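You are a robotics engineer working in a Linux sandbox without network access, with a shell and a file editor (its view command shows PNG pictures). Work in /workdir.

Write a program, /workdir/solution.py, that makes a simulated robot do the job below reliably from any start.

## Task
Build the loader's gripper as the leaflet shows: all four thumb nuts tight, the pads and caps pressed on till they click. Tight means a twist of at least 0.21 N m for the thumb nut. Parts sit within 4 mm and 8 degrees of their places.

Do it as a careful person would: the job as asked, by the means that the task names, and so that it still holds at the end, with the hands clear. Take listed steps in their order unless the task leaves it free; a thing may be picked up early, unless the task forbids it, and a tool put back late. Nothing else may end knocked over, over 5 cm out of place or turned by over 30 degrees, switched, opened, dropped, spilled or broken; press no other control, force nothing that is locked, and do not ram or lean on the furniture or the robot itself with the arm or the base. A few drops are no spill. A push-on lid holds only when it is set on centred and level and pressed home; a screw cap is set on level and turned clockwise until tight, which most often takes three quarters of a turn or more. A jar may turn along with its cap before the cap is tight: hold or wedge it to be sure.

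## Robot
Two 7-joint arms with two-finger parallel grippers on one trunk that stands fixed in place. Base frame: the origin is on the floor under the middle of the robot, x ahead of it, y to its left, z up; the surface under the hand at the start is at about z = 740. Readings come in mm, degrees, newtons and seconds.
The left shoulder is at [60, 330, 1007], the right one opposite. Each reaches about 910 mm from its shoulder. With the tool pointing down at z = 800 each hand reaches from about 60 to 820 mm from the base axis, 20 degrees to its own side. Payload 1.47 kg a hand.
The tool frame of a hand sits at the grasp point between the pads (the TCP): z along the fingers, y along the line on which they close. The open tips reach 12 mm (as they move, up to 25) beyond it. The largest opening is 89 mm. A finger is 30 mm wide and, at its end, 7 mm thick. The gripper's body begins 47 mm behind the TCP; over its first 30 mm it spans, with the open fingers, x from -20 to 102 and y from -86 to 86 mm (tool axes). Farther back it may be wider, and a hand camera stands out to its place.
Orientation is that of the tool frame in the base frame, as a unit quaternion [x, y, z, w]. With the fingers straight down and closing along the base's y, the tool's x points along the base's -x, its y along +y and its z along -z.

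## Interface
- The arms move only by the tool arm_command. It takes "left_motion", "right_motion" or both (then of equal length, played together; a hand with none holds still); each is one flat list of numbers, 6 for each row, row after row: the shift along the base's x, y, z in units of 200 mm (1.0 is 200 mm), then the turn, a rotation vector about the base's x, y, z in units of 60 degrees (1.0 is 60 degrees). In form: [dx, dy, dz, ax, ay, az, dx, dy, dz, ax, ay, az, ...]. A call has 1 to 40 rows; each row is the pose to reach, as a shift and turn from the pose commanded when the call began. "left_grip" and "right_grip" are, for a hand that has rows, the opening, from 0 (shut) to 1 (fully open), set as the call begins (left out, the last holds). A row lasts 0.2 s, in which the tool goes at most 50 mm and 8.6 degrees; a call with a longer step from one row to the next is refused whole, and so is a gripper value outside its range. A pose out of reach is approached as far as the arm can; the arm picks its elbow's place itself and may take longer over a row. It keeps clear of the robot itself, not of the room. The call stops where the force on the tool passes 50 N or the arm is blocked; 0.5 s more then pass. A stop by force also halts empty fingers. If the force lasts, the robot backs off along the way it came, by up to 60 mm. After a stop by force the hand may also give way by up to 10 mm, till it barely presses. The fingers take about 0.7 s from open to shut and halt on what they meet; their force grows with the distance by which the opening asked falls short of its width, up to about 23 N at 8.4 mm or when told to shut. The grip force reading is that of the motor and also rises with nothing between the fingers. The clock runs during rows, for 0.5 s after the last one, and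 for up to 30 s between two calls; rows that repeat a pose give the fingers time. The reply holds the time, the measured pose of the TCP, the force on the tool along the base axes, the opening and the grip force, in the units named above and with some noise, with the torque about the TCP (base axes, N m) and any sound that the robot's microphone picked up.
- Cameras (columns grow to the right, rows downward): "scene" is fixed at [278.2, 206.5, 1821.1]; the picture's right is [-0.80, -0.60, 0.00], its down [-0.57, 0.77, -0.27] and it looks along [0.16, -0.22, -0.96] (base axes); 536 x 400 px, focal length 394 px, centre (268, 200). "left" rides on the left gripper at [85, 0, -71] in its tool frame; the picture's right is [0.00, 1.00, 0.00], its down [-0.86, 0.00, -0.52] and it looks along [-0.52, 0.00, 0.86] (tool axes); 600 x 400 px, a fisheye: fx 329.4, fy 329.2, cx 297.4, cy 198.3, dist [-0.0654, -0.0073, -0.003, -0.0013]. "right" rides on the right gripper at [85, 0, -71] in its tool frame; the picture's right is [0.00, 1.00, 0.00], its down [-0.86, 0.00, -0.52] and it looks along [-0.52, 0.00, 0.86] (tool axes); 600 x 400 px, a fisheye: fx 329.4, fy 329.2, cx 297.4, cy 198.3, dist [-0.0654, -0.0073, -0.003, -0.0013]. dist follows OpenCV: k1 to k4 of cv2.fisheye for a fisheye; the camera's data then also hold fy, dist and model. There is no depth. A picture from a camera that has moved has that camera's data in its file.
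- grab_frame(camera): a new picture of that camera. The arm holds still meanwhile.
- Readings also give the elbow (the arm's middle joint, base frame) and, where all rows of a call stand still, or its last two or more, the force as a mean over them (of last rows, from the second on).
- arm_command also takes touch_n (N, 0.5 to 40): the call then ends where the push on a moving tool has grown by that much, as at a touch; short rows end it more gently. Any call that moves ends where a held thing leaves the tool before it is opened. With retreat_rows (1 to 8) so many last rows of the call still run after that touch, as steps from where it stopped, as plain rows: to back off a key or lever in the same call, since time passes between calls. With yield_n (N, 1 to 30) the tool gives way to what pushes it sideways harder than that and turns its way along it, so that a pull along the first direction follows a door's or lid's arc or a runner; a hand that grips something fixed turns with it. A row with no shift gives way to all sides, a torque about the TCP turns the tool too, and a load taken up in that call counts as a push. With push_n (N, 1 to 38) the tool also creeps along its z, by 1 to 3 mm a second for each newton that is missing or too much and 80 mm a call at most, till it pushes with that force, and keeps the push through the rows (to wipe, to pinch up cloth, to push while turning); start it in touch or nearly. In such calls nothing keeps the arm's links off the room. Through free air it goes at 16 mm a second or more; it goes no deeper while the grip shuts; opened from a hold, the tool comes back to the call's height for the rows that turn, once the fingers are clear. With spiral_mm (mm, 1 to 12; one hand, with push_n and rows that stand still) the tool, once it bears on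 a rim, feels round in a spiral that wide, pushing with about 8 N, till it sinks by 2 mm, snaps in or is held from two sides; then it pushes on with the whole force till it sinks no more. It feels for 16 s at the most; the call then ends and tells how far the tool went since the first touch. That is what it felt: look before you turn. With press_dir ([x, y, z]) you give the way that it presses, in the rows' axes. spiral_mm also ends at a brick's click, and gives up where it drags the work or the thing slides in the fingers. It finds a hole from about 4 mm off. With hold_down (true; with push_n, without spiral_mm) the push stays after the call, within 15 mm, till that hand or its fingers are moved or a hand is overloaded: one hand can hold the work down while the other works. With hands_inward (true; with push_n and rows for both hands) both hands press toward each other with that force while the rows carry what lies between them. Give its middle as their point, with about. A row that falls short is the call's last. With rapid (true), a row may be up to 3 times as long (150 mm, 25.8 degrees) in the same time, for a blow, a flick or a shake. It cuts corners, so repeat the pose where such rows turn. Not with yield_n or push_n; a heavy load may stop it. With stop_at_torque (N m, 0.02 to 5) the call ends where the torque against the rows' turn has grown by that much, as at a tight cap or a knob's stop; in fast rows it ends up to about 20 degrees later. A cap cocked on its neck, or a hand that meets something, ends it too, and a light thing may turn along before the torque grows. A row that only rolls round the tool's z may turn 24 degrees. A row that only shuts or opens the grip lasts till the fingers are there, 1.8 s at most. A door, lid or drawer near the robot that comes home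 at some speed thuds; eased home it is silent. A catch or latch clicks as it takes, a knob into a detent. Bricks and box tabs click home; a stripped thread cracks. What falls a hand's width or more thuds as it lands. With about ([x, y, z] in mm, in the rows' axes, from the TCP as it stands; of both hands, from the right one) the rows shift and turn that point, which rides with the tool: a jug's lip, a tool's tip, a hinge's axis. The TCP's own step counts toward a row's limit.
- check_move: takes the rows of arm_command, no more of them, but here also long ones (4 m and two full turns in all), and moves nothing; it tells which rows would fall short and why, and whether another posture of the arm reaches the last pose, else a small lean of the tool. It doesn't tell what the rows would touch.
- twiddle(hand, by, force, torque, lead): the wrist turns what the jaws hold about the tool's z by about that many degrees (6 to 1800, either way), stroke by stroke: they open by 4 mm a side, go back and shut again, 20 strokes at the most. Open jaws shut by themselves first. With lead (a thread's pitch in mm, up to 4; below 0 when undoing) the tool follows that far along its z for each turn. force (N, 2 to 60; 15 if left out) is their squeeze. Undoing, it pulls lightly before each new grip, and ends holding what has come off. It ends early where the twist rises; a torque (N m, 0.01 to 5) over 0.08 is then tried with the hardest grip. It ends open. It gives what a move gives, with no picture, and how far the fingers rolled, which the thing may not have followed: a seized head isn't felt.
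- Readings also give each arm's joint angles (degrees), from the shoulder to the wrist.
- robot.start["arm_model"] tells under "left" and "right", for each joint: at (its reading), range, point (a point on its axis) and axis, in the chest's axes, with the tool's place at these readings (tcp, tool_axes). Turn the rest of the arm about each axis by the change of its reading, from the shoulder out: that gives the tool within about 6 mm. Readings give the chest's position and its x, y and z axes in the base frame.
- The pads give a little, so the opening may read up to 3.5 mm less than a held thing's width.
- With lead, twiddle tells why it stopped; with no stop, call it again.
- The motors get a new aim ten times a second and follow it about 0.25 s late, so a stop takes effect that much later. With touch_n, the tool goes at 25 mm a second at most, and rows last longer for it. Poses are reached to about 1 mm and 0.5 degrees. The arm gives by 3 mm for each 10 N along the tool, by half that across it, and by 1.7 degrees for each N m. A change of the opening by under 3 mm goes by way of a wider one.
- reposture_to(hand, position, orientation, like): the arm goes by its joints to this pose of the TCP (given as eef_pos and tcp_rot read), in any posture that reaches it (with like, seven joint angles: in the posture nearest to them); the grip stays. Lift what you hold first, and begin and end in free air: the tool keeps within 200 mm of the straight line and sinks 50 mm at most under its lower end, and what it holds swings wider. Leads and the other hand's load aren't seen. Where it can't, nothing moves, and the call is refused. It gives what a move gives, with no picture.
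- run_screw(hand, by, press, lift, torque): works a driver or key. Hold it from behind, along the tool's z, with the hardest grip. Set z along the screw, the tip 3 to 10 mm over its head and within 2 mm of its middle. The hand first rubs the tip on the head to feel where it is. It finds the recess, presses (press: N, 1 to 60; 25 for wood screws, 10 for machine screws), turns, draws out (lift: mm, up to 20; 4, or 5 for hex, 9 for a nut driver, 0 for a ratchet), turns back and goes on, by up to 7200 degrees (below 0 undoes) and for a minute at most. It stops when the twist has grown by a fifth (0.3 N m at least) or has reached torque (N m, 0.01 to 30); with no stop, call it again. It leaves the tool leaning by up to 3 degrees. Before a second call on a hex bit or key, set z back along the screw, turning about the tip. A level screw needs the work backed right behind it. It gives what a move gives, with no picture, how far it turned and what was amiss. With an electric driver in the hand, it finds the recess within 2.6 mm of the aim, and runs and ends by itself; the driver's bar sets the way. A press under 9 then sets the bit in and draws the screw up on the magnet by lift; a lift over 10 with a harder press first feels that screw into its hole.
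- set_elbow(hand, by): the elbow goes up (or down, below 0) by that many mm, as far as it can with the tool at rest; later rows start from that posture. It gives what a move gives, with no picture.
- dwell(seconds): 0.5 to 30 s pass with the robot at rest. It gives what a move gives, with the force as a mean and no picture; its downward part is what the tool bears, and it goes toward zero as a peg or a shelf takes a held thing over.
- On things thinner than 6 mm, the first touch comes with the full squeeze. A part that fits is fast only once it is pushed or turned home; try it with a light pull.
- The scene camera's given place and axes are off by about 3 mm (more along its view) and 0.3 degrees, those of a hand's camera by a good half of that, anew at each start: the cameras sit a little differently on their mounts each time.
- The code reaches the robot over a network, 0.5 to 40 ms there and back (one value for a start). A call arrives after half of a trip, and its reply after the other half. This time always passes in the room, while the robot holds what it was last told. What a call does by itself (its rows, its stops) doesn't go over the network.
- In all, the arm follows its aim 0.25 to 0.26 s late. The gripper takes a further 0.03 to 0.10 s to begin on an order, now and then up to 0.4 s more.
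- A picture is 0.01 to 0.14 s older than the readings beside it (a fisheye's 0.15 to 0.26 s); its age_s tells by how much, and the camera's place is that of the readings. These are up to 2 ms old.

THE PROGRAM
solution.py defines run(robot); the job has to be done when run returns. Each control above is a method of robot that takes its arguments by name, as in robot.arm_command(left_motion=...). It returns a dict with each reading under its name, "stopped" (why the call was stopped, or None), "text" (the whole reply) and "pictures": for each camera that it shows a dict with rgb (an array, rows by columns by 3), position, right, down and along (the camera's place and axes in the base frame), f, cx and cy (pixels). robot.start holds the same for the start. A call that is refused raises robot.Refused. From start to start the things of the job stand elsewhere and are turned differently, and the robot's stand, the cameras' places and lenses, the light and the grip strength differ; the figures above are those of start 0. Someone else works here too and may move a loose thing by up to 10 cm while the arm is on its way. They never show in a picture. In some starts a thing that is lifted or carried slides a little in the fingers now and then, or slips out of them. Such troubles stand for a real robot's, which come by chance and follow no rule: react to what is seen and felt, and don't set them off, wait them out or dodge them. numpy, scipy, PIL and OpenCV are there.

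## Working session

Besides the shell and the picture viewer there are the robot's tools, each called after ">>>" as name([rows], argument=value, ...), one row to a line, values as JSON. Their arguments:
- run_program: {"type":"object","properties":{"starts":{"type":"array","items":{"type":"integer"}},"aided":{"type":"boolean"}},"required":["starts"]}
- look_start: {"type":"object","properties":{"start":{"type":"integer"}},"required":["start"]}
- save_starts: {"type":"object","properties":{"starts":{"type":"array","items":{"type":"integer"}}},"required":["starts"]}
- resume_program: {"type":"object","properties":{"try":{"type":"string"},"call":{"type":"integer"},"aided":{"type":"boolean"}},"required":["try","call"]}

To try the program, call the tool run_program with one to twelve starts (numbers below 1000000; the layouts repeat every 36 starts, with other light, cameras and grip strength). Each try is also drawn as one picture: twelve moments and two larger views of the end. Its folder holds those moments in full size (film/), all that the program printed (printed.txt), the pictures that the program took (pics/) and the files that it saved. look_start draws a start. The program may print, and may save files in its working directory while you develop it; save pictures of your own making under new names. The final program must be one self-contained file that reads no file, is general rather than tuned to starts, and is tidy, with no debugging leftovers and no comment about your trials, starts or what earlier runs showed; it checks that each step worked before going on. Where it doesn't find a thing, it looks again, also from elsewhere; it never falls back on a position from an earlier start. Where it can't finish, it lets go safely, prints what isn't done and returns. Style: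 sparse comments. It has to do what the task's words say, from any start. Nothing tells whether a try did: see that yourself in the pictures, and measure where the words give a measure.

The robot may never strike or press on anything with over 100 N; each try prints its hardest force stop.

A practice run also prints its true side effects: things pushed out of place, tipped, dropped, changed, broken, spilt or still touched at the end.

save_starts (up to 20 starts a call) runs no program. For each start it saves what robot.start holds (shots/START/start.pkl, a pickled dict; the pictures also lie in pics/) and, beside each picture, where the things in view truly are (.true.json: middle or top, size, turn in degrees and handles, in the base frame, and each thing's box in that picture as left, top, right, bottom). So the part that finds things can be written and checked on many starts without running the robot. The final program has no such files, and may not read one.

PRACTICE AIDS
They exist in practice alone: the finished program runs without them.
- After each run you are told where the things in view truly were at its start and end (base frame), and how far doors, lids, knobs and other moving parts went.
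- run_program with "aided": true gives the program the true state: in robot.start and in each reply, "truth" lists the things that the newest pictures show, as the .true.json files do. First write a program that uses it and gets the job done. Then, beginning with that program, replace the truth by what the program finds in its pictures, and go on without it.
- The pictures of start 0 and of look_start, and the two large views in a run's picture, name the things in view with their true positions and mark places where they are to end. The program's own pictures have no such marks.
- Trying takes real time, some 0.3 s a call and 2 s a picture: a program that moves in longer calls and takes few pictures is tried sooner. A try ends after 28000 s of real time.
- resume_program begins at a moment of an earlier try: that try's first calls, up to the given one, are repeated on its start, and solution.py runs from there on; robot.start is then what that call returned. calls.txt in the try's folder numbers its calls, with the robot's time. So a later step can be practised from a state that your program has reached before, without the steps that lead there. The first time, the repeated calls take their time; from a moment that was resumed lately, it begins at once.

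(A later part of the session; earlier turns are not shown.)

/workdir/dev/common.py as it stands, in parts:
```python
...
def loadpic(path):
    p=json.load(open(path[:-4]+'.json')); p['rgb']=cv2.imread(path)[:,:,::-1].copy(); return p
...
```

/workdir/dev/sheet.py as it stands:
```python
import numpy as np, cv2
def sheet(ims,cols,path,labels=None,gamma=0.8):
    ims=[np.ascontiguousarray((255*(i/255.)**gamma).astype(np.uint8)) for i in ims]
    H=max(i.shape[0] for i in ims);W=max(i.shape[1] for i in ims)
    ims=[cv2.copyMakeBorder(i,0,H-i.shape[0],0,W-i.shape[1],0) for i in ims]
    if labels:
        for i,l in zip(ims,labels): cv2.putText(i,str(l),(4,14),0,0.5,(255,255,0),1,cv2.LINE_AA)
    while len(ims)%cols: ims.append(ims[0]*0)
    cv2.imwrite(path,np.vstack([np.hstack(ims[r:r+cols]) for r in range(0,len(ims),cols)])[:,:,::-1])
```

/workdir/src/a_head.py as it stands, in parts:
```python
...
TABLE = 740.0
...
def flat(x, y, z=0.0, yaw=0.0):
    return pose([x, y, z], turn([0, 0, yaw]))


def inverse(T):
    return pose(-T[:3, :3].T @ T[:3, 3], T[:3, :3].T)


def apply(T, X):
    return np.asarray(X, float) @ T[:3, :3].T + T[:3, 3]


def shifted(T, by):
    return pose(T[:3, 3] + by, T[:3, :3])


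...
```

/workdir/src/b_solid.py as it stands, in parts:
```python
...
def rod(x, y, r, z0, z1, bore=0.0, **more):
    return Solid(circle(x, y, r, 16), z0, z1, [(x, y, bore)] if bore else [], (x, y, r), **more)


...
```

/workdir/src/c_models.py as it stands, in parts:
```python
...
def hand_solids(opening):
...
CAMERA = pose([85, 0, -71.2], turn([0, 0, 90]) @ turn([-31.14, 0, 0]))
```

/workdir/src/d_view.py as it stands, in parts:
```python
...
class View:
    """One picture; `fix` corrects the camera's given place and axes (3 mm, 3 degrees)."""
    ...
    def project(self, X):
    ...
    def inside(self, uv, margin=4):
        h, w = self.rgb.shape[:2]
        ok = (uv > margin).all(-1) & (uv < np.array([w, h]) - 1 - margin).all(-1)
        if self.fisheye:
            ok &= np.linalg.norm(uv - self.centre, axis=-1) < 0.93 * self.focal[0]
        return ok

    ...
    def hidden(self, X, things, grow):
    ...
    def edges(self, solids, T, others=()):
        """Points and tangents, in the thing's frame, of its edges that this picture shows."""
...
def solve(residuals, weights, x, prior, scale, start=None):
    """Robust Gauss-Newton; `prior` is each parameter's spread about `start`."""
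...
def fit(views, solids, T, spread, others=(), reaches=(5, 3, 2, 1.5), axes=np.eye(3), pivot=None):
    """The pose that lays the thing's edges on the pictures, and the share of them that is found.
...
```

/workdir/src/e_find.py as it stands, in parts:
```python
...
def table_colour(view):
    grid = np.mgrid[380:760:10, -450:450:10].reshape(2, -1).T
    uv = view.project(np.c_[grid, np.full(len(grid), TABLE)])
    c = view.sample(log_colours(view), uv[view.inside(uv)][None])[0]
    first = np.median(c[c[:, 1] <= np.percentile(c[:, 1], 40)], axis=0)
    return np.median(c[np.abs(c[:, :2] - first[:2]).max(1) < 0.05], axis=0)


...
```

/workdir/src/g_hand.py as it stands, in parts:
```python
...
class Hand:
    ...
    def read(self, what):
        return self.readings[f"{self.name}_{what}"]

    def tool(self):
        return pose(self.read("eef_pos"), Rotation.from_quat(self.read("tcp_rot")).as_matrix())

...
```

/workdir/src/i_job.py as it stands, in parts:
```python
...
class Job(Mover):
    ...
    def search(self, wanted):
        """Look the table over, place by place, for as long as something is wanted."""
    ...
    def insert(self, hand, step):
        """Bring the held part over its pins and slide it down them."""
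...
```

```bash
cd /workdir/runs/012_start0; grep -E '^(==|SEAT|done|TROUBLE|PRESS|pins|gone|search|hold|in hand)|spiral|twid|sound' log.txt | cut -c1-250
```

```text
== 18 slide rail
hold [-0.12, 0.08, 27.3] [0.0, 0.0, 27.1] [0.17, -0.0, 0.11] 0.78
in hand [-0.15, 0.02, 0.0] [-0.0, -0.02, -0.01] 0.92
in hand [-0.28, 0.02, 0.15] [-0.02, -0.2, -0.01] 0.93
SEAT slide rail -0.4
done slide rail [74.46, -0.09, 32.0] -90.0 0.89
== 35 air cylinder
hold [-10.46, 0.19, 39.14] [-10.0, 0.0, 38.56] [-0.06, -0.22, -0.17] 0.68
in hand [-0.11, 0.01, 0.07] [0.04, -0.17, -0.01] 0.69
in hand [-0.15, -0.02, 0.48] [0.08, -0.12, 0.01] 0.69
SEAT air cylinder -0.33
done air cylinder [-134.96, 0.87, 32.0] -0.25 0.76
== 53 thumb nut
hold [0.28, -0.09, 48.6] [0.0, 0.0, 48.06] [0.14, 0.0, -0.08] 0.79
in hand [0.03, -0.1, 0.02] [0.01, -0.01, -0.0] 0.78
in hand [-0.59, -0.08, 0.82] [0.12, 0.18, 0.0] 0.82
SEAT thumb nut 7.58
  #68 t=201.9 r twid {'by': 1200, 'lead': 1.25, 'torque': 0.3} -> [615.3, 109.8, 836.4] F [0.2, 0.2, 0.4] M [-0.01, 0.0, 0.0] w 41.7 j3/7 [-18.3, 158.9]  {'fingers rolled': 1130.0, 'strokes': 7}
  #69 t=261.1 r twid {'by': 1200, 'lead': 1.25, 'torque': 0.3} -> [615.1, 109.5, 833.5] F [-0.4, 0.2, -0.1] M [-0.02, 0.04, -0.01] w 41.7 j3/7 [-15.8, 159.4]  {'fingers rolled': 900.0, 'strokes': 6}
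  #70 t=285.9 r twid {'by': 1200, 'lead': 1.25, 'torque': 0.3} -> [614.5, 110.8, 834.2] F [-0.4, -0.3, -1.0] M [0.01, -0.03, 0.03] w 41.7 j3/7 [-4.9, 89.0] the twist at the wrist rose to the torque asked for {'fingers rolled': 148.0, 'strokes': 3}
done thumb nut [-134.64, 39.99, 44.0] -45.0 0.72
== 73 thumb nut
hold [-0.42, 0.25, 48.03] [0.0, 0.0, 48.06] [-0.24, 0.02, 0.08] 0.79
in hand [-0.03, -0.12, 0.02] [0.02, -0.01, -0.0] 0.82
in hand [-0.7, -0.15, 0.86] [0.03, 0.06, -0.0] 0.82
SEAT thumb nut 8.06
  #87 t=379.2 r twid {'by': 1200, 'lead': 1.25, 'torque': 0.3} -> [534.9, 109.6, 835.7] F [-0.2, 0.4, -0.4] M [0.03, -0.03, -0.02] w 41.6 j3/7 [-25.2, 171.8]  {'fingers rolled': 1190.0, 'strokes': 7}
  #88 t=438.7 r twid {'by': 1200, 'lead': 1.25, 'torque': 0.3} -> [534.9, 109.8, 833.8] F [-0.2, -0.6, -0.8] M [-0.01, 0.01, -0.02] w 41.6 j3/7 [-19.9, 165.2]  {'fingers rolled': 890.0, 'strokes': 6}
  #89 t=462.6 r twid {'by': 1200, 'lead': 1.25, 'torque': 0.3} -> [534.4, 110.0, 833.7] F [0.6, 0.4, 0.4] M [-0.04, 0.0, 0.03] w 41.6 j3/7 [2.4, 56.0] the twist at the wrist rose to the torque asked for {'fingers rolled': 101.0, 'strokes': 3}
done thumb nut [-134.77, -40.22, 44.0] 0.0 0.86
== 92 flanged bush
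hold [-1.38, 0.13, 27.93] [0.0, 0.0, 27.06] [-0.13, 0.22, 0.12] 0.54
in hand [0.04, 0.02, 0.02] [0.01, -0.02, -0.0] 0.57
in hand [-1.28, -0.03, 1.82] [0.08, 0.59, -0.0] 0.7
SEAT flanged bush -0.35
done flanged bush [0.38, 36.02, 32.0] 45.0 0.74
== 108 flanged bush
hold [-0.2, 0.18, 26.49] [0.0, 0.0, 27.06] [-0.02, 0.2, -0.03] 0.5
in hand [-0.09, -0.08, 0.01] [0.0, -0.01, 0.0] 0.5
in hand [-1.54, -0.06, 2.17] [0.11, 1.06, -0.0] 0.67
SEAT flanged bush -0.1
done flanged bush [0.2, -35.82, 32.0] 60.0 0.67
== 124 finger lever
hold [-44.78, -0.03, 26.69] [-45.0, 0.0, 27.05] [-0.14, -0.05, 0.24] 0.89
in hand [-0.05, 0.05, 0.04] [-0.01, 0.03, -0.05] 0.92
in hand [-1.06, 0.07, 0.69] [-0.06, -0.3, 0.02] 0.94
SEAT finger lever -0.17
done finger lever [0.03, 36.77, 42.0] -5.19 0.92
== 140 finger lever
hold [44.31, -0.19, 26.66] [45.0, -0.0, 27.05] [0.11, 0.22, -0.31] 0.85
in hand [-0.01, -0.0, 0.08] [-0.0, -0.09, -0.05] 0.91
in hand [-0.09, -0.0, 0.26] [0.01, -0.18, -0.05] 0.91
SEAT finger lever 10.8
SEAT finger lever 10.27
  #155 t=594.9 r arm_ {'push_n': 12, 'spiral_mm': 3, 'right_motion': ([0.0, 0.0, 0.0, 0.0, 0.0, 0.0], 3)} -> [541.3, -70.9, 804.9] F [-1.2, -1.1, 1.5] M [0.06, 0.04, 0.04] w 23.8 j3/7 [2.1, -66.9] stopped in row 3 (right hand): it sank and bears agai
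SEAT finger lever -2.49
done finger lever [1.42, -35.76, 42.0] 3.31 0.8
== 159 toggle link
pins 44.52
hold [-0.52, 0.01, 27.19] [0.0, 0.0, 27.1] [0.06, -0.07, 0.0] 0.84
pins 44.52
in hand [0.07, -0.09, 0.02] [0.01, 0.04, 0.0] 0.93
in hand [-1.03, -0.07, 1.19] [0.01, -0.55, -0.06] 0.96
SEAT toggle link 0.68
done toggle link [-50.07, 26.28, 54.0] 35.81 0.87
== 175 toggle link
pins 45.16
hold [-1.0, 0.02, 26.91] [0.0, 0.0, 27.1] [0.06, 0.08, 0.15] 0.88
pins 45.16
in hand [0.1, -0.05, 0.03] [0.01, 0.06, 0.1] 0.93
in hand [-0.76, -0.02, 0.93] [0.03, -0.3, 0.16] 0.91
SEAT toggle link 0.46
done toggle link [-49.31, -24.82, 54.0] 145.91 0.87
== 192 spacer sleeve
hold [-0.95, -0.23, 28.23] [0.0, 0.0, 28.29] [-0.08, 0.02, -0.04] 0.53
in hand [-0.0, 0.35, -0.0] [0.0, 0.02, 0.0] 0.54
in hand [-1.56, 0.29, 2.52] [-0.05, 1.87, -0.0] 0.69
SEAT spacer sleeve 0.68
done spacer sleeve [0.09, 36.16, 54.0] 90.0 0.57
== 209 spacer sleeve
hold [-1.06, -0.14, 29.6] [0.0, 0.0, 28.29] [-0.08, 0.2, 0.07] 0.63
in hand [-0.06, 0.19, -0.0] [0.01, -0.0, 0.0] 0.52
in hand [-2.08, 0.09, 2.79] [0.01, -0.26, -0.0] 0.74
SEAT spacer sleeve 0.4
done spacer sleeve [-0.1, -36.28, 54.0] -75.0 0.71
== 225 cover plate
hold [-0.17, -0.0, 23.82] [0.0, 0.0, 23.71] [0.0, -0.05, 0.01] 0.94
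in hand [-0.04, 0.1, 0.09] [-0.01, 0.22, -0.01] 0.88
in hand [-0.23, 0.06, 0.41] [-0.15, 0.1, -0.06] 0.92
SEAT cover plate 20.99
SEAT cover plate 8.79
SEAT cover plate 0.49
done cover plate [-14.39, -0.3, 72.0] -0.11 0.72
== 242 thumb nut
hold [-1.5, -0.02, 47.21] [0.0, 0.0, 48.06] [0.09, -0.13, -0.01] 0.85
in hand [0.01, 0.12, 0.01] [-0.01, -0.01, -0.0] 0.74
in hand [-0.72, 0.1, 0.97] [-0.15, 0.22, -0.0] 0.74
SEAT thumb nut 8.38
  #255 t=824.7 r twid {'by': 1200, 'lead': 1.25, 'torque': 0.3} -> [611.5, -25.1, 874.6] F [0.7, 1.4, -0.4] M [-0.01, 0.01, 0.02] w 41.5 j3/7 [-16.4, 151.8]  {'fingers rolled': 1120.0, 'strokes': 7}
  #256 t=883.8 r twid {'by': 1200, 'lead': 1.25, 'torque': 0.3} -> [611.1, -24.9, 871.6] F [0.3, 0.2, 0.4] M [-0.01, 0.01, 0.04] w 41.5 j3/7 [-19.7, 161.5]  {'fingers rolled': 910.0, 'strokes': 6}
  #257 t=916.3 r twid {'by': 1200, 'lead': 1.25, 'torque': 0.3} -> [610.7, -24.9, 870.9] F [-0.1, -0.2, -0.2] M [-0.01, -0.05, -0.01] w 41.5 j3/7 [3.5, 40.8] the twist at the wrist rose to the torque asked for {'fingers rolled': 134.0, 'strokes': 4}
done thumb nut [0.18, 35.93, 82.0] 105.0 0.74
== 260 thumb nut
hold [-0.96, -0.01, 48.43] [0.0, 0.0, 48.06] [0.11, -0.04, -0.02] 0.89
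in hand [0.14, -0.04, 0.02] [-0.0, 0.01, -0.0] 0.74
in hand [-0.29, -0.07, 0.63] [0.02, 0.42, -0.0] 0.73
SEAT thumb nut 8.15
  #273 t=997.0 r twid {'by': 1200, 'lead': 1.25, 'torque': 0.3} -> [539.3, -25.7, 875.6] F [0.8, -0.2, 0.8] M [-0.01, -0.03, 0.0] w 41.6 j3/7 [-10.3, 153.8]  {'fingers rolled': 950.0, 'strokes': 6}
  #274 t=1066.7 r twid {'by': 1200, 'lead': 1.25, 'torque': 0.3} -> [538.1, -25.2, 871.5] F [-1.0, -0.1, 0.6] M [0.0, 0.02, 0.02] w 41.6 j3/7 [-18.0, 176.1]  {'fingers rolled': 1110.0, 'strokes': 7}
  #275 t=1101.6 r twid {'by': 1200, 'lead': 1.25, 'torque': 0.3} -> [539.2, -25.0, 871.2] F [-0.2, 0.3, -0.6] M [0.01, -0.01, 0.01] w 41.6 j3/7 [0.6, 70.2] the twist at the wrist rose to the torque asked for {'fingers rolled': 128.0, 'strokes': 4}
done thumb nut [0.07, -36.09, 82.0] 120.0 0.75
== 278 port cap
gone port cap [516.69, 241.63, 740.0]
TROUBLE the port cap isn't where it was
hold [-0.58, 0.05, 29.29] [0.0, 0.0, 29.29] [0.06, -0.14, -0.13] 0.65
in hand [0.0, 0.14, 0.01] [0.03, -0.01, 0.0] 0.55
in hand [-1.11, 0.09, 1.25] [0.22, -0.98, 0.0] 0.8
SEAT port cap 0.91
PRESS -4.1 0.0, 1.0]]
done port cap [-112.9, 0.85, 64.0] 59.75 0.81
== 296 port cap
hold [0.37, -0.04, 29.2] [0.0, 0.0, 29.29] [0.0, 0.13, -0.07] 0.55
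in hand [-0.01, 0.02, 0.0] [0.0, -0.0, 0.0] 0.51
in hand [-1.69, 0.12, 2.29] [0.03, 0.78, 0.0] 0.65
SEAT port cap 1.1
PRESS -2.8 0.0, 1.0]]
done port cap [-156.92, 0.88, 64.0] 149.75 0.72
== 315 jaw pad
hold [-0.89, -0.16, 29.87] [0.0, 0.0, 30.22] [0.06, -0.15, -0.12] 0.56
in hand [-0.07, 0.12, -0.0] [-0.01, 0.02, -0.0] 0.66
in hand [-1.47, 0.14, 2.3] [-0.02, 1.38, -0.0] 0.94
SEAT jaw pad 0.23
PRESS -2.77 0.0, 1.0]]
done jaw pad [150.42, 25.4, 54.0] 84.81 0.63
== 333 jaw pad
hold [-0.33, 0.1, 31.43] [0.0, 0.0, 30.22] [-0.06, 0.22, 0.09] 0.62
in hand [-0.88, -0.07, -0.02] [-0.0, -0.0, 0.0] 0.56
in hand [-2.16, -0.12, 1.96] [-0.09, 1.42, -0.0] 0.95
SEAT jaw pad 0.9
PRESS -2.29 03, 0.0001, 1.0]]
done jaw pad [151.07, -26.21, 54.0] 78.31 0.28
```

```bash
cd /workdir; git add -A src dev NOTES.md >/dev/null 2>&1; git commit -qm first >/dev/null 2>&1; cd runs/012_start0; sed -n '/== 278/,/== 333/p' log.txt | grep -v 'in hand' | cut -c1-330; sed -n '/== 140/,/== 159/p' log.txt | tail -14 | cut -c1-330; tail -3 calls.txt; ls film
```

```text
== 278 port cap
  #279 t=1110.2 r repo {} -> [290.2, -359.9, 1061.0] F [-0.3, -0.5, -0.1] M [0.0, 0.02, -0.03] w 36.7 j3/7 [-0.3, -7.1]  
  #280 t=1113.8 l repo {} -> [516.4, 241.6, 827.2] F [0.4, -0.6, -0.8] M [0.01, 0.01, 0.02] w 30.8 j3/7 [3.5, -108.6]  
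  #281 look left [516.49, 241.62, 827.25]
gone port cap [516.69, 241.63, 740.0]
new port cap [570.95, 231.81, 740.0] 0.0 0.86 0.87
pre port cap [516.69, 241.63, 740.0] [0.0, 0.0, 0.0] 0.0
TROUBLE the port cap isn't where it was
  #282 t=1120.1 l repo {} -> [570.8, 231.8, 827.0] F [0.3, -0.1, 0.9] M [0.0, -0.01, -0.01] w 30.8 j3/7 [1.7, -93.9]  
  #283 look left [570.69, 232.3, 827.09]
pre port cap [570.44, 232.21, 740.0] [-0.51, 0.4, 0.0] 0.0
  #284 t=1121.8 l arm_ {'left_motion': ([-0.5, 0.4, -16.0, 0.0, 0.0, 0.0], 1)} -> [570.8, 232.7, 812.3] F [0.3, 1.0, -0.8] M [0.0, -0.05, 0.01] w 30.8 j3/7 [1.7, -93.9]  
  #285 t=1124.1 l arm_ {'touch_n': 4, 'left_motion': ([0.0, 0.0, -42.0, 0.0, 0.0, 0.0], 9)} -> [570.0, 231.6, 769.2] F [0.8, -0.4, 0.1] M [0.02, 0.02, 0.0] w 30.8 j3/7 [1.9, -93.5]  
  #286 t=1125.2 l arm_ {'left_grip': 0.0, 'left_motion': ([0.0, 0.0, 0.0, 0.0, 0.0, 0.0], 1)} -> [570.0, 231.7, 769.1] F [0.3, 0.4, -0.1] M [0.01, -0.02, 0.02] w 15.9 j3/7 [1.9, -93.5]  
  #287 look left [570.17, 232.0, 769.29]
hold [-0.58, 0.05, 29.29] [0.0, 0.0, 29.29] [0.06, -0.14, -0.13] 0.65
  #288 t=1127.7 l arm_ {'left_motion': ([0.0, 0.0, 80.0, 0.0, 0.0, 0.0], 3)} -> [568.8, 231.8, 850.4] F [0.2, 0.4, 0.4] M [-0.03, 0.01, 0.01] w 15.9 j3/7 [2.6, -93.7]  
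  #289 t=1128.9 l repo {} -> [574.8, 87.3, 862.9] F [-0.2, 0.6, -0.4] M [0.01, 0.0, -0.02] w 15.9 j3/7 [-0.3, -110.6]  
  #290 look left [575.61, 88.33, 862.57]
  #291 t=1131.2 l arm_ {'left_motion': ([0.1, -0.1, -15.0, 0.0, 0.0, -0.0], 4)} -> [576.0, 87.6, 846.8] F [0.3, -0.4, -0.7] M [0.05, -0.01, 0.03] w 15.9 j3/7 [-0.2, -110.4]  
  #292 t=1134.3 l arm_ {'touch_n': 8, 'left_motion': ([0.0, 0.0, -15.2, 0.0, 0.0, 0.0], 13)} -> [575.4, 87.6, 834.2] F [-0.8, 0.7, 2.6] M [-0.03, 0.02, 0.01] w 15.9 j3/7 [-0.1, -110.3]  
SEAT port cap 0.91
  #293 t=1136.2 l arm_ {'touch_n': 25, 'left_motion': ([0.0, 0.0, -11.0, 0.0, 0.0, 0.0], 7)} -> [576.4, 88.0, 829.2] F [-4.9, 1.3, 13.1] M [0.02, 0.1, -0.03] w 15.9 j3/7 [0.0, -110.3]  {'heard': 'snap'}
PRESS -4.1 0.0, 1.0]]
heard: snap
  #294 t=1137.6 l arm_ {'left_grip': 0.27, 'left_motion': ([0.0, 0.0, 0.0, 0.0, 0.0, 0.0], 1)} -> [576.3, 88.0, 829.1] F [-0.5, -0.2, -0.2] M [-0.02, -0.01, -0.01] w 23.6 j3/7 [0.0, -110.2]  
  #295 t=1138.5 l arm_ {'left_motion': ([0.0, 0.0, 40.0, 0.0, 0.0, 0.0], 2)} -> [576.6, 88.4, 859.4] F [0.3, -0.1, 0.8] M [-0.01, 0.02, 0.04] w 23.6 j3/7 [0.3, -110.2]  
  #296 look left [576.94, 88.48, 859.73]
done port cap [-112.9, 0.85, 64.0] 59.75 0.81
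== 296 port cap
  #297 t=1142.4 l arm_ {'left_grip': 0.36, 'left_motion': ([0.0, 0.0, 0.0, 0.0, 0.0, 0.0], 1)} -> [576.7, 88.3, 859.5] F [0.7, -0.1, 0.3] M [0.01, 0.02, -0.01] w 32.1 j3/7 [0.3, -110.2]  
  #298 t=1143.4 l arm_ {'left_motion': ([0.0, 0.0, 26.0, 0.0, 0.0, 0.0], 1)} -> [575.6, 88.1, 885.8] F [0.3, 0.2, 0.1] M [0.02, 0.0, 0.02] w 32.1 j3/7 [0.5, -110.1]  
  #299 t=1145.2 l repo {} -> [462.2, -23.4, 887.7] F [0.3, 0.1, 0.4] M [0.01, -0.05, -0.02] w 32.1 j3/7 [2.3, -107.8]  
  #300 t=1146.9 l arm_ {'left_motion': ([0.0, 0.0, -60.0, 0.0, 0.0, 0.0], 2)} -> [461.3, -24.9, 828.6] F [-0.3, -0.7, 0.5] M [0.01, 0.04, 0.0] w 32.1 j3/7 [2.7, -107.2]  
  #301 look left [461.14, -24.88, 828.78]
pre port cap [461.1, -22.92, 740.0] [-0.07, 0.97, 0.0] 0.0
  #302 t=1148.7 l arm_ {'left_motion': ([-0.1, 1.0, -16.0, 0.0, 0.0, 0.0], 1)} -> [461.2, -24.3, 813.8] F [-0.5, -0.4, 0.0] M [-0.01, 0.01, 0.05] w 32.1 j3/7 [2.8, -107.1]  
  #303 t=1151.0 l arm_ {'touch_n': 4, 'left_motion': ([0.0, 0.0, -42.0, 0.0, 0.0, 0.0], 9)} -> [461.0, -21.7, 768.9] F [0.1, -0.5, -0.2] M [0.0, 0.0, 0.02] w 32.1 j3/7 [2.9, -106.8]  
  #304 t=1152.0 l arm_ {'left_grip': 0.0, 'left_motion': ([0.0, 0.0, 0.0, 0.0, 0.0, 0.0], 1)} -> [460.9, -21.7, 769.1] F [0.0, -0.4, -0.6] M [0.02, 0.04, 0.01] w 16.1 j3/7 [3.0, -107.1]  
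  #305 look left [461.01, -21.4, 769.2]
hold [0.37, -0.04, 29.2] [0.0, 0.0, 29.29] [0.0, 0.13, -0.07] 0.55
  #306 t=1154.4 l arm_ {'left_motion': ([0.0, 0.0, 100.0, 0.0, 0.0, 0.0], 4)} -> [462.5, -22.3, 868.7] F [0.0, 0.4, -0.3] M [0.01, -0.01, 0.0] w 16.1 j3/7 [4.6, -107.5]  
  #307 t=1155.9 l repo {} -> [575.9, 131.9, 868.9] F [-0.6, -0.1, -0.9] M [-0.01, -0.02, 0.0] w 16.1 j3/7 [1.0, -69.0]  
  #308 t=1156.7 l arm_ {'left_motion': ([0.0, 0.0, -6.9, 0.0, 0.0, 0.0], 1)} -> [575.3, 132.0, 863.3] F [-1.0, 0.0, 0.1] M [0.04, 0.03, -0.02] w 16.1 j3/7 [1.1, -69.1]  
  #309 look left [575.02, 132.29, 863.33]
  #310 t=1158.9 l arm_ {'left_motion': ([0.0, -0.0, -15.0, -0.0, 0.0, 0.0], 4)} -> [575.0, 132.6, 848.5] F [0.0, -0.8, -0.4] M [-0.01, 0.01, -0.02] w 16.1 j3/7 [1.1, -69.1]  
  #311 t=1162.0 l arm_ {'touch_n': 8, 'left_motion': ([0.0, 0.0, -15.2, 0.0, 0.0, 0.0], 13)} -> [576.5, 132.2, 834.3] F [-2.0, 1.1, 3.9] M [-0.01, 0.04, -0.04] w 16.1 j3/7 [1.2, -69.1]  
SEAT port cap 1.1
  #312 t=1164.0 l arm_ {'touch_n': 25, 'left_motion': ([0.0, 0.0, -11.0, 0.0, 0.0, 0.0], 7)} -> [575.8, 131.6, 830.4] F [-8.8, 2.6, 15.7] M [0.0, 0.24, 0.0] w 15.7 j3/7 [1.3, -69.1]  {'heard': 'snap'}
PRESS -2.8 0.0, 1.0]]
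heard: snap
  #313 t=1165.3 l arm_ {'left_grip': 0.27, 'left_motion': ([0.0, 0.0, 0.0, 0.0, 0.0, 0.0], 1)} -> [575.7, 131.6, 830.3] F [0.6, 0.1, -0.6] M [-0.01, -0.02, 0.03] w 24.1 j3/7 [1.3, -69.0]  
  #314 t=1166.3 l arm_ {'left_motion': ([0.0, 0.0, 40.0, 0.0, 0.0, 0.0], 2)} -> [575.2, 133.5, 861.0] F [-0.1, -0.5, -0.3] M [-0.01, 0.01, 0.0] w 24.1 j3/7 [1.5, -69.2]  
  #315 look left [575.49, 133.32, 861.55]
done port cap [-156.92, 0.88, 64.0] 149.75 0.72
== 315 jaw pad
  #316 t=1171.1 r arm_ {'right_grip': 0.45, 'right_motion': ([0.0, 0.0, 0.0, 0.0, 0.0, 0.0], 1)} -> [290.3, -359.8, 1059.9] F [0.6, -0.1, 0.0] M [-0.03, 0.01, -0.01] w 39.6 j3/7 [-0.2, -7.0]  
  #317 t=1171.9 l arm_ {'left_motion': ([0.0, 0.0, 10.0, 0.0, 0.0, 0.0], 1)} -> [576.3, 132.1, 872.2] F [0.6, 0.5, 1.0] M [-0.01, -0.03, -0.03] w 24.1 j3/7 [1.6, -69.1]  
  #318 t=1174.0 l repo {} -> [290.2, 360.4, 1060.0] F [0.5, 0.2, -0.5] M [-0.01, 0.03, 0.01] w 24.1 j3/7 [-0.1, -7.3]  
  #319 t=1177.2 r repo {} -> [690.3, -134.4, 827.9] F [0.4, -0.2, 0.6] M [0.03, 0.0, 0.0] w 39.6 j3/7 [-1.4, 107.0]  
  #320 look right [689.78, -134.78, 827.69]
pre jaw pad [689.98, -133.75, 740.0] [0.25, 0.87, 0.0] 0.0
  #321 t=1179.1 r arm_ {'right_motion': ([0.3, 0.9, -16.0, 0.0, 0.0, 0.0], 1)} -> [689.4, -132.7, 812.0] F [-0.6, -0.7, 0.1] M [0.02, -0.01, 0.0] w 39.6 j3/7 [-1.4, 107.0]  
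  #322 t=1181.4 r arm_ {'touch_n': 4, 'right_motion': ([0.0, 0.0, -41.0, 0.0, 0.0, 0.0], 9)} -> [689.3, -133.2, 770.4] F [0.7, 0.0, -0.4] M [0.01, -0.01, -0.01] w 39.6 j3/7 [-1.5, 106.9]  
  #323 t=1182.6 r arm_ {'right_grip': 0.0, 'right_motion': ([0.0, 0.0, 0.0, 0.0, 0.0, 0.0], 1)} -> [689.6, -134.0, 769.9] F [0.2, 0.0, -0.3] M [-0.01, 0.0, 0.0] w 23.5 j3/7 [-1.5, 106.8]  
  #324 look right [689.39, -134.09, 769.88]
hold [-0.89, -0.16, 29.87] [0.0, 0.0, 30.22] [0.06, -0.15, -0.12] 0.56
  #325 t=1184.6 r arm_ {'right_motion': ([0.0, 0.0, 60.0, 0.0, 0.0, 0.0], 2)} -> [688.8, -133.7, 827.8] F [0.1, 0.3, -0.6] M [0.01, -0.01, -0.05] w 23.5 j3/7 [-1.8, 106.8]  
  #326 t=1186.0 r repo {} -> [597.1, -175.3, 855.6] F [-0.2, -1.0, 0.3] M [0.0, 0.02, 0.0] w 23.5 j3/7 [-0.5, 111.0]  
  #327 look right [597.33, -175.13, 854.98]
  #328 t=1188.2 r arm_ {'right_motion': ([0.1, -0.1, -15.0, 0.0, -0.0, -0.0], 4)} -> [598.1, -174.9, 841.6] F [0.0, 0.0, -0.9] M [0.02, 0.02, -0.04] w 23.5 j3/7 [-0.5, 110.9]  
  #329 t=1192.0 r arm_ {'touch_n': 8, 'right_motion': ([0.0, 0.0, -17.5, 0.0, 0.0, 0.0], 16)} -> [597.5, -175.3, 824.1] F [-0.5, 1.5, 1.2] M [-0.01, -0.04, -0.02] w 23.5 j3/7 [-0.6, 110.9]  {'heard': 'snap'}
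SEAT jaw pad 0.23
  #330 t=1194.0 r arm_ {'touch_n': 25, 'right_motion': ([0.0, 0.0, -11.0, 0.0, 0.0, 0.0], 7)} -> [601.2, -175.3, 821.1] F [-2.2, -1.4, 13.6] M [0.02, 0.05, -0.02] w 23.5 j3/7 [-0.7, 111.0]  
PRESS -2.77 0.0, 1.0]]
  #331 t=1195.8 r arm_ {'right_grip': 0.36, 'right_motion': ([0.0, 0.0, 0.0, 0.0, 0.0, 0.0], 1)} -> [600.7, -175.6, 821.0] F [0.4, 0.4, 0.0] M [-0.01, 0.02, 0.03] w 32.0 j3/7 [-0.8, 111.2]  
  #332 t=1196.7 r arm_ {'right_motion': ([0.0, 0.0, 40.0, 0.0, 0.0, 0.0], 2)} -> [598.0, -176.7, 851.2] F [0.3, 0.5, -0.1] M [0.0, -0.01, 0.0] w 32.0 j3/7 [-1.1, 111.3]  
  #333 look right [597.31, -176.88, 851.06]
done jaw pad [150.42, 25.4, 54.0] 84.81 0.63
== 333 jaw pad
in hand [-0.09, -0.0, 0.26] [0.01, -0.18, -0.05] 0.91
  #152 t=571.0 r arm_ {'right_motion': ([-0.0, -0.0, -15.0, 0.1, 0.0, -0.0], 4)} -> [542.1, -68.4, 863.8] F [0.3, 0.8, -1.2] M [0.02, 0.0, -0.01] w 23.8 j3/7 [-0.2, -66.0]  
  #153 t=577.2 r arm_ {'touch_n': 8, 'right_motion': ([0.0, 0.0, -62.0, 0.0, 0.0, 0.0], 36)} -> [542.7, -69.1, 819.6] F [0.8, -0.5, 0.5] M [0.03, -0.01, 0.01] w 23.8 j3/7 [0.2, -66.0] stopped in row 28 (right hand): the force on the tool changed by as much as was asked {'stopped in row 28 (right hand)': "the force on the tool ch
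SEAT finger lever 10.8
  #154 t=578.7 r arm_ {'touch_n': 8, 'right_motion': ([0.0, 0.0, -16.8, 0.0, 0.0, 0.0], 14)} -> [542.3, -69.2, 819.2] F [-0.1, -0.6, -1.8] M [0.0, 0.0, 0.0] w 23.8 j3/7 [0.3, -65.9] stopped in row 5 (right hand): the force on the tool changed by as much as was asked {'stopped in row 5 (right hand)': "the force on the tool change
SEAT finger lever 10.27
  #155 t=594.9 r arm_ {'push_n': 12, 'spiral_mm': 3, 'right_motion': ([0.0, 0.0, 0.0, 0.0, 0.0, 0.0], 3)} -> [541.3, -70.9, 804.9] F [-1.2, -1.1, 1.5] M [0.06, 0.04, 0.04] w 23.8 j3/7 [2.1, -66.9] stopped in row 3 (right hand): it sank and bears again, or is held from two sides {'the right tool went since the first touch': [-1.7
  #156 t=596.2 r arm_ {'touch_n': 8, 'right_motion': ([0.0, 0.0, -3.8, 0.0, 0.0, 0.0], 4)} -> [542.1, -70.8, 804.6] F [-2.0, -1.0, 5.9] M [0.01, 0.08, 0.02] w 23.8 j3/7 [2.2, -66.9]  
SEAT finger lever -2.49
  #157 t=597.6 r arm_ {'right_grip': 0.34, 'right_motion': ([0.0, 0.0, 0.0, 0.0, 0.0, 0.0], 1)} -> [542.0, -70.8, 804.5] F [0.7, 0.2, -0.3] M [0.02, 0.02, -0.01] w 31.0 j3/7 [2.2, -66.8]  
  #158 t=598.6 r arm_ {'right_motion': ([0.0, 0.0, 40.0, 0.0, 0.0, 0.0], 2)} -> [541.8, -72.2, 841.1] F [0.7, -0.3, 0.5] M [0.02, 0.0, -0.01] w 31.0 j3/7 [2.4, -66.8]  
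  #159 look right [541.6, -72.23, 840.5]
done finger lever [1.42, -35.76, 42.0] 3.31 0.8
== 159 toggle link
350 1223.6 s grab_frame
351 1224.8 s arm_command
352 1228.0 s reposture_to
00_0s.png
01_26s.png
02_65s.png
03_85s.png
04_107s.png
05_202s.png
06_379s.png
07_513s.png
08_633s.png
09_742s.png
10_997s.png
11_1228s.png
```

View /workdir/runs/012_start0/film.png

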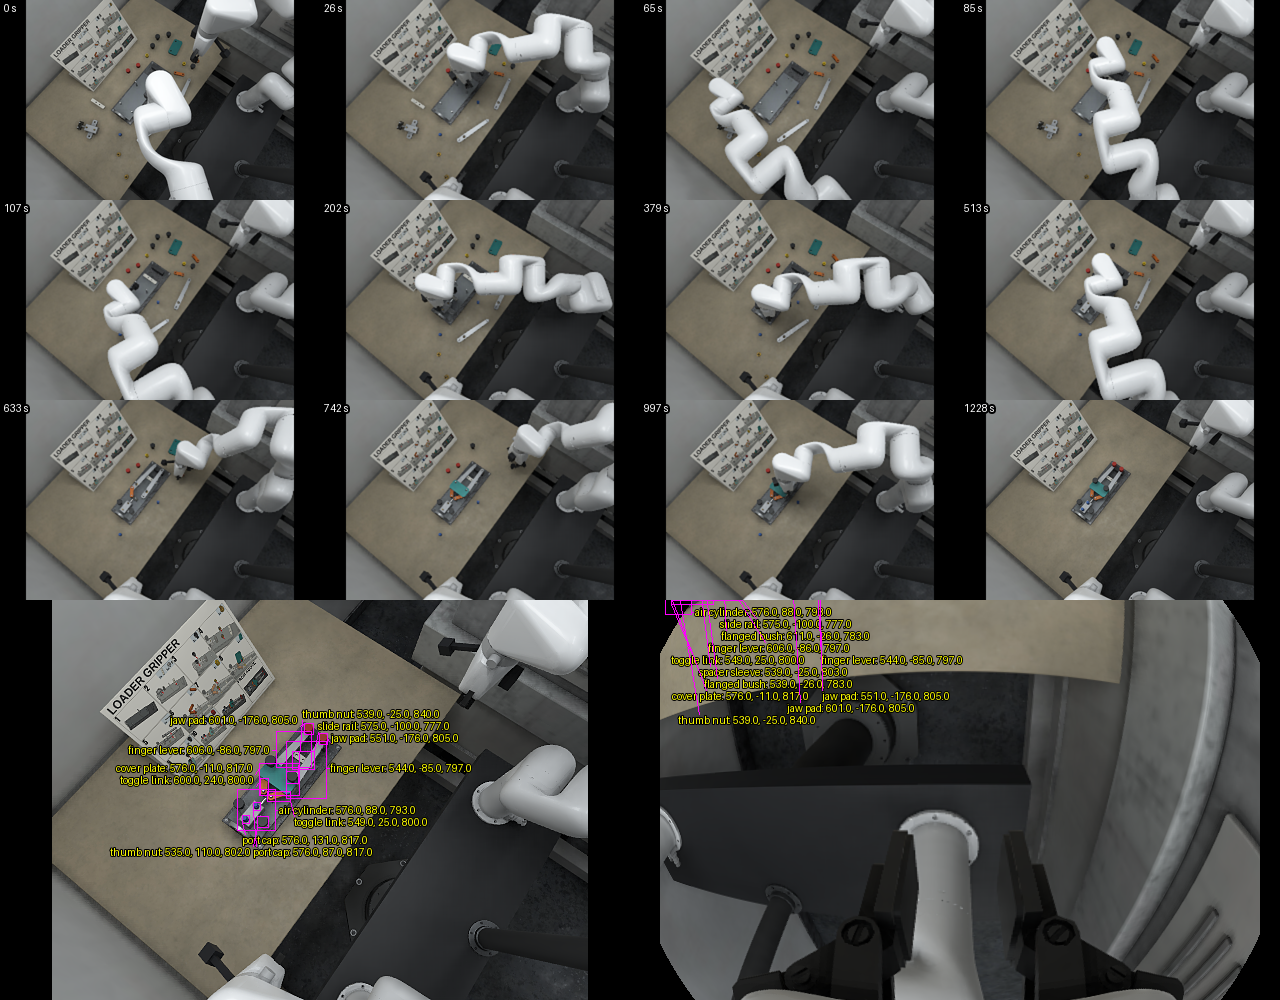

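```bash
cd /workdir
python3 - <<'E'
import cv2,glob,numpy as np,sys
sys.path.insert(0,'dev')
from sheet import sheet
fs=sorted(glob.glob('runs/012_start0/dbg_*_grip.jpg'))
ims=[]
for i in (2,4,10,15,17):
    im=cv2.imread(fs[i])[:,:,::-1]
    ims.append(cv2.resize(im[400:700,480:720],None,fx=1.6,fy=1.6,interpolation=cv2.INTER_CUBIC))
fs=sorted(glob.glob('runs/012_start0/dbg_*_pre.jpg'))
for i in (2,4,10,16,18):
    im=cv2.imread(fs[i])[:,:,::-1]
    ims.append(cv2.resize(im[300:500,520:680],None,fx=2.4,fy=2.4,interpolation=cv2.INTER_CUBIC))
sheet(ims,5,'v/a.png',gamma=0.8)
E
```

```text
(no output)
```

View /workdir/v/a.png

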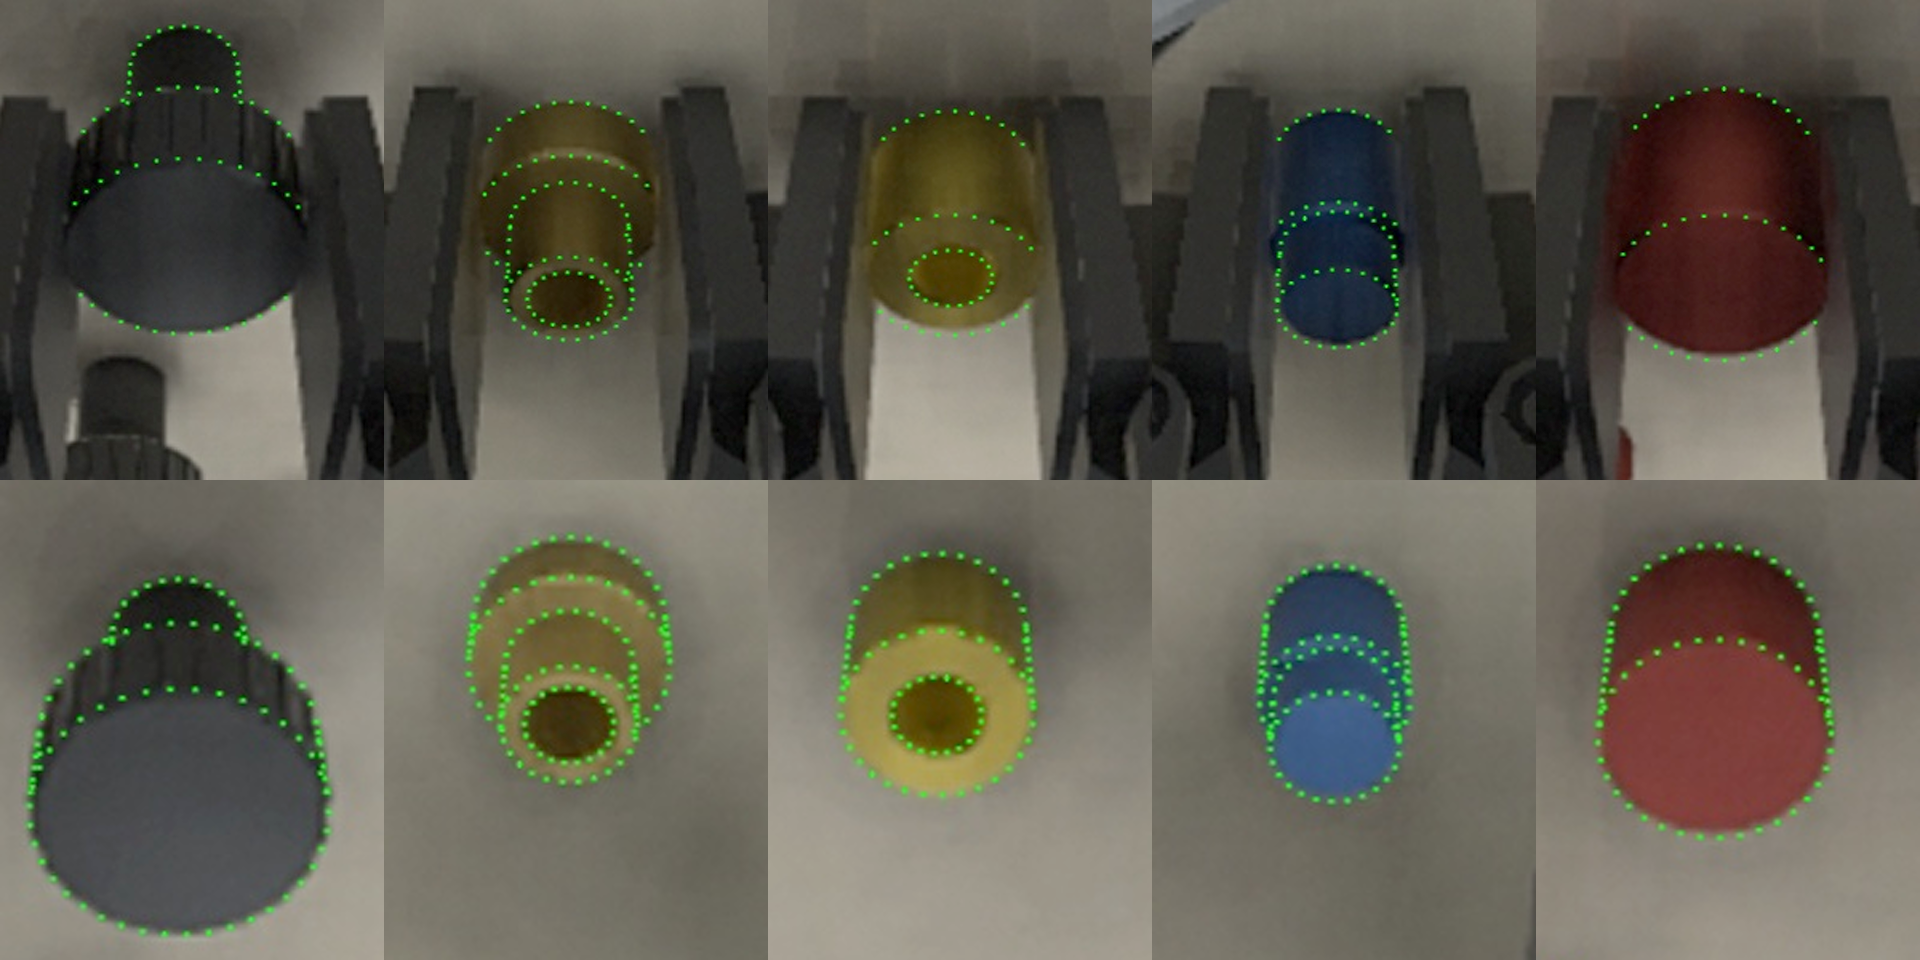

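```bash
cd /workdir/dev; cat >> common.py <<'E'
import re,ast
def run_views(run):
    """call number -> View, plus the log lines"""
    d=glob.glob(f'/workdir/runs/{run}*')[0]; lines=open(d+'/log.txt').read().split('\n')
    pics=[f for f in sorted(glob.glob(d+'/pics/*.png'),key=lambda f:int(os.path.basename(f).split('_')[0])) if not os.path.basename(f).startswith('000')]
    fix={}; out={}; w={'l':88.5,'r':88.5}; k=0
    for l in lines:
        if l.startswith('calibrated'):
            x=np.array(ast.literal_eval(l[l.index('['):l.index(']')+1])); fix={'left':x[3:9],'right':x[9:15]}
    for l in lines:
        m=re.match(r'\s+#(\d+) t=\S+ (\w) .* w ([\d.]+) ',l)
        if m: w[m[2]]=float(m[3])
        m=re.match(r'\s+#(\d+) look (\w+)',l)
        if m:
            out[int(m[1])]=(pics[k],m[2],w[m[2][0]]); k+=1
    class Lazy(dict):
        def __missing__(s,n):
            f,name,op=out[n]; v=View(loadpic(f),fix.get(name,np.zeros(6))); v.name=name; v.n=n; v.tool=v.given@inverse(CAMERA); v.covers=[(hand_solids(op),v.tool)]
            v.table=table_colour(View(loadpic(d+f'/pics/000_{name}.png'),np.zeros(6))); s[n]=v; return v
    V=Lazy(); V.all=sorted(out); V.dir=d
    return V,lines
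E
cat > t.py <<'E'
from common import *
V,lines=run_views('012')
obs={}
kind=None
for i,l in enumerate(lines):
    if l.startswith('=='): kind=l.split(' ',2)[2]
    m=re.match(r'\s+#(\d+) look',l)
    if m: n=int(m[1])
    if l.startswith('hold'):
        h=ast.literal_eval(l[5:l.index(']')+1]); v=V[n]; p=apply(v.tool,h); obs.setdefault(kind,[]).append((v,flat(p[0],p[1],TABLE))); hold=inverse(v.tool)@obs[kind][-1][1]; first=True
    if l.startswith('in hand') and first:
        first=False; obs[kind].append((V[n],V[n].tool@hold))
models={
 'thumb nut':(lambda d:[rod(0,0,d[0],0,d[2]),rod(0,0,d[1],d[2],d[3])],[7.5,14.1,23,35.6]),
 'flanged bush':(lambda d:[rod(0,0,d[0],0,d[3]),rod(0,0,d[1],d[3],d[4],d[2])],[11,7,4.6,10,22]),
 'spacer sleeve':(lambda d:[rod(0,0,d[0],0,d[2],d[1])],[9.9,4.6,18]),
 'port cap':(lambda d:[rod(0,0,d[0],0,d[2]),rod(0,0,d[1],d[2],d[3])],[7.9,6.5,16.7,25.7]),
 'jaw pad':(lambda d:[rod(0,0,d[0],0,d[1])],[11.9,22])}
for k,(model,d0) in models.items():
    O=obs[k]; n=len(d0); x=np.r_[d0,np.zeros(2*len(O))]; x0=x.copy()
    for reach in (4,3,2,2,1.5,1.5):
        S=model(x[:n]); seen=[]
        for j,(v,T) in enumerate(O):
            T=shifted(T,np.r_[x[n+2*j:n+2*j+2],0]); eye=apply(inverse(T),v.eye)
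            P,t=(np.vstack(a) for a in zip(*(s.edges(eye) for s in S))); X=apply(T,P)
            ok=v.inside(v.project(X))&~v.hidden(X,[(S,T)],-.3)&~v.hidden(X,v.covers,1)
            seen.append((eye,ok,*v.search(X[ok],t[ok]@T[:3,:3].T,reach)))
        def res(y):
            S=model(y[:n]); out=[]
            for j,((v,T),(eye,ok,q,nn,w)) in enumerate(zip(O,seen)):
                P=np.vstack([s.edges(eye)[0] for s in S])[ok]
                out.append(((v.project(apply(shifted(T,np.r_[y[n+2*j:n+2*j+2],0]),P))-q)*nn).sum(1))
            return np.concatenate(out)
        x,r,H=solve(res,np.concatenate([s[-1] for s in seen]),x,np.r_[[.5]*n,[1]*2*len(O)],reach/3,x0)
    S=model(x[:n]); dev=[]
    for j,(v,T) in enumerate(O):
        F,s=fit([v],S,T,(3,.5,3,.5,5,0),axes=v.tool[:3,:3],pivot=apply(v.tool,[0,0,15])); dev.append(np.r_[((F[:3,3]-T[:3,3])@v.tool[:3,:3])[[0,2]],s])
    print(k,x[:n].round(2),'res',np.median(abs(r)).round(2),'x shift',np.mean([np.r_[x[n+2*j:n+2*j+2],0]@v.tool[:3,0] for j,(v,T) in enumerate(O)]).round(2),np.round(dev,1).tolist())
E
python3 t.py
```

```text
thumb nut [ 7.54 13.95 22.82 35.37] res 0.22 x shift -0.1 [[-0.1, -0.1, 0.8], [-0.1, -0.0, 0.8], [-0.3, 0.1, 0.9], [-0.2, 0.1, 0.8], [-0.3, 0.2, 0.9], [-0.3, 0.2, 0.7], [-0.0, -0.0, 0.9], [0.1, -0.2, 0.7]]
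flanged bush [10.49  6.92  4.33 10.27 21.86] res 0.32 x shift 0.53 [[0.6, 0.0, 0.6], [0.7, -0.1, 0.8], [0.2, 0.5, 0.7], [0.5, 0.2, 0.7]]Traceback (most recent call last):
  File "/workdir/dev/t.py", line 34, in <module>
    x,r,H=solve(res,np.concatenate([s[-1] for s in seen]),x,np.r_[[.5]*n,[1]*2*len(O)],reach/3,x0)
          ~~~~~^^^^^^^^^^^^^^^^^^^^^^^^^^^^^^^^^^^^^^^^^^^^^^^^^^^^^^^^^^^^^^^^^^^^^^^^^^^^^^^^^^^
  File "/workdir/src/d_view.py", line 106, in solve
    J = np.stack([(residuals(x + 1e-3 * e) - r) / 1e-3 for e in np.eye(len(x))], 1)
                   ~~~~~~~~~^^^^^^^^^^^^^^
  File "/workdir/dev/t.py", line 31, in res
    P=np.vstack([s.edges(eye)[0] for s in S])[ok]
      ~~~~~~~~~~~~~~~~~~~~~~~~~~~~~~~~~~~~~~~^^^^
IndexError: boolean index did not match indexed array along axis 0; size of axis is 120 but size of corresponding boolean axis is 118
```

```bash
cd /workdir/dev; python3 - <<'E'
s=open('t.py').read()
s=s.replace("from common import *","""from common import *
exec(open('/workdir/src/b_solid.py').read().replace('int(12 + 2.01 * r)','32').replace('n = int(1.37 + (self.z1 - self.z0) / 2.5)','n = 5'))""")
open('t.py','w').write(s)
E
python3 t.py; cp t.py fitround.py
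```

```text
thumb nut [ 7.55 13.96 22.84 35.34] res 0.22 x shift -0.12 [[-0.1, -0.1, 0.8], [-0.1, -0.0, 0.8], [-0.3, 0.0, 0.9], [-0.2, -0.0, 0.8], [-0.3, 0.2, 0.9], [-0.3, 0.2, 0.8], [-0.0, -0.0, 0.9], [0.2, -0.1, 0.8]]
flanged bush [10.46  6.62  4.79 10.1  22.33] res 0.49 x shift 0.47 [[0.8, -0.2, 0.7], [0.5, 0.3, 0.7], [0.4, 0.1, 0.6], [0.2, 0.7, 0.7]]
spacer sleeve [ 9.32  4.98 18.21] res 0.27 x shift 0.67 [[0.9, -0.1, 0.9], [0.8, 0.0, 0.8], [1.0, -0.2, 0.8], [0.6, 0.2, 0.8]]
port cap [ 7.86  6.49 16.65 24.96] res 0.25 x shift -0.01 [[0.1, -0.2, 0.8], [-0.0, -0.1, 0.8], [-0.2, 0.1, 0.8], [-0.1, 0.0, 0.7]]
jaw pad [11.36 22.2 ] res 0.21 x shift 0.17 [[0.7, 0.1, 0.9], [0.5, 0.3, 0.9], [0.0, -0.3, 0.9], [-0.3, -0.1, 0.9]]
```

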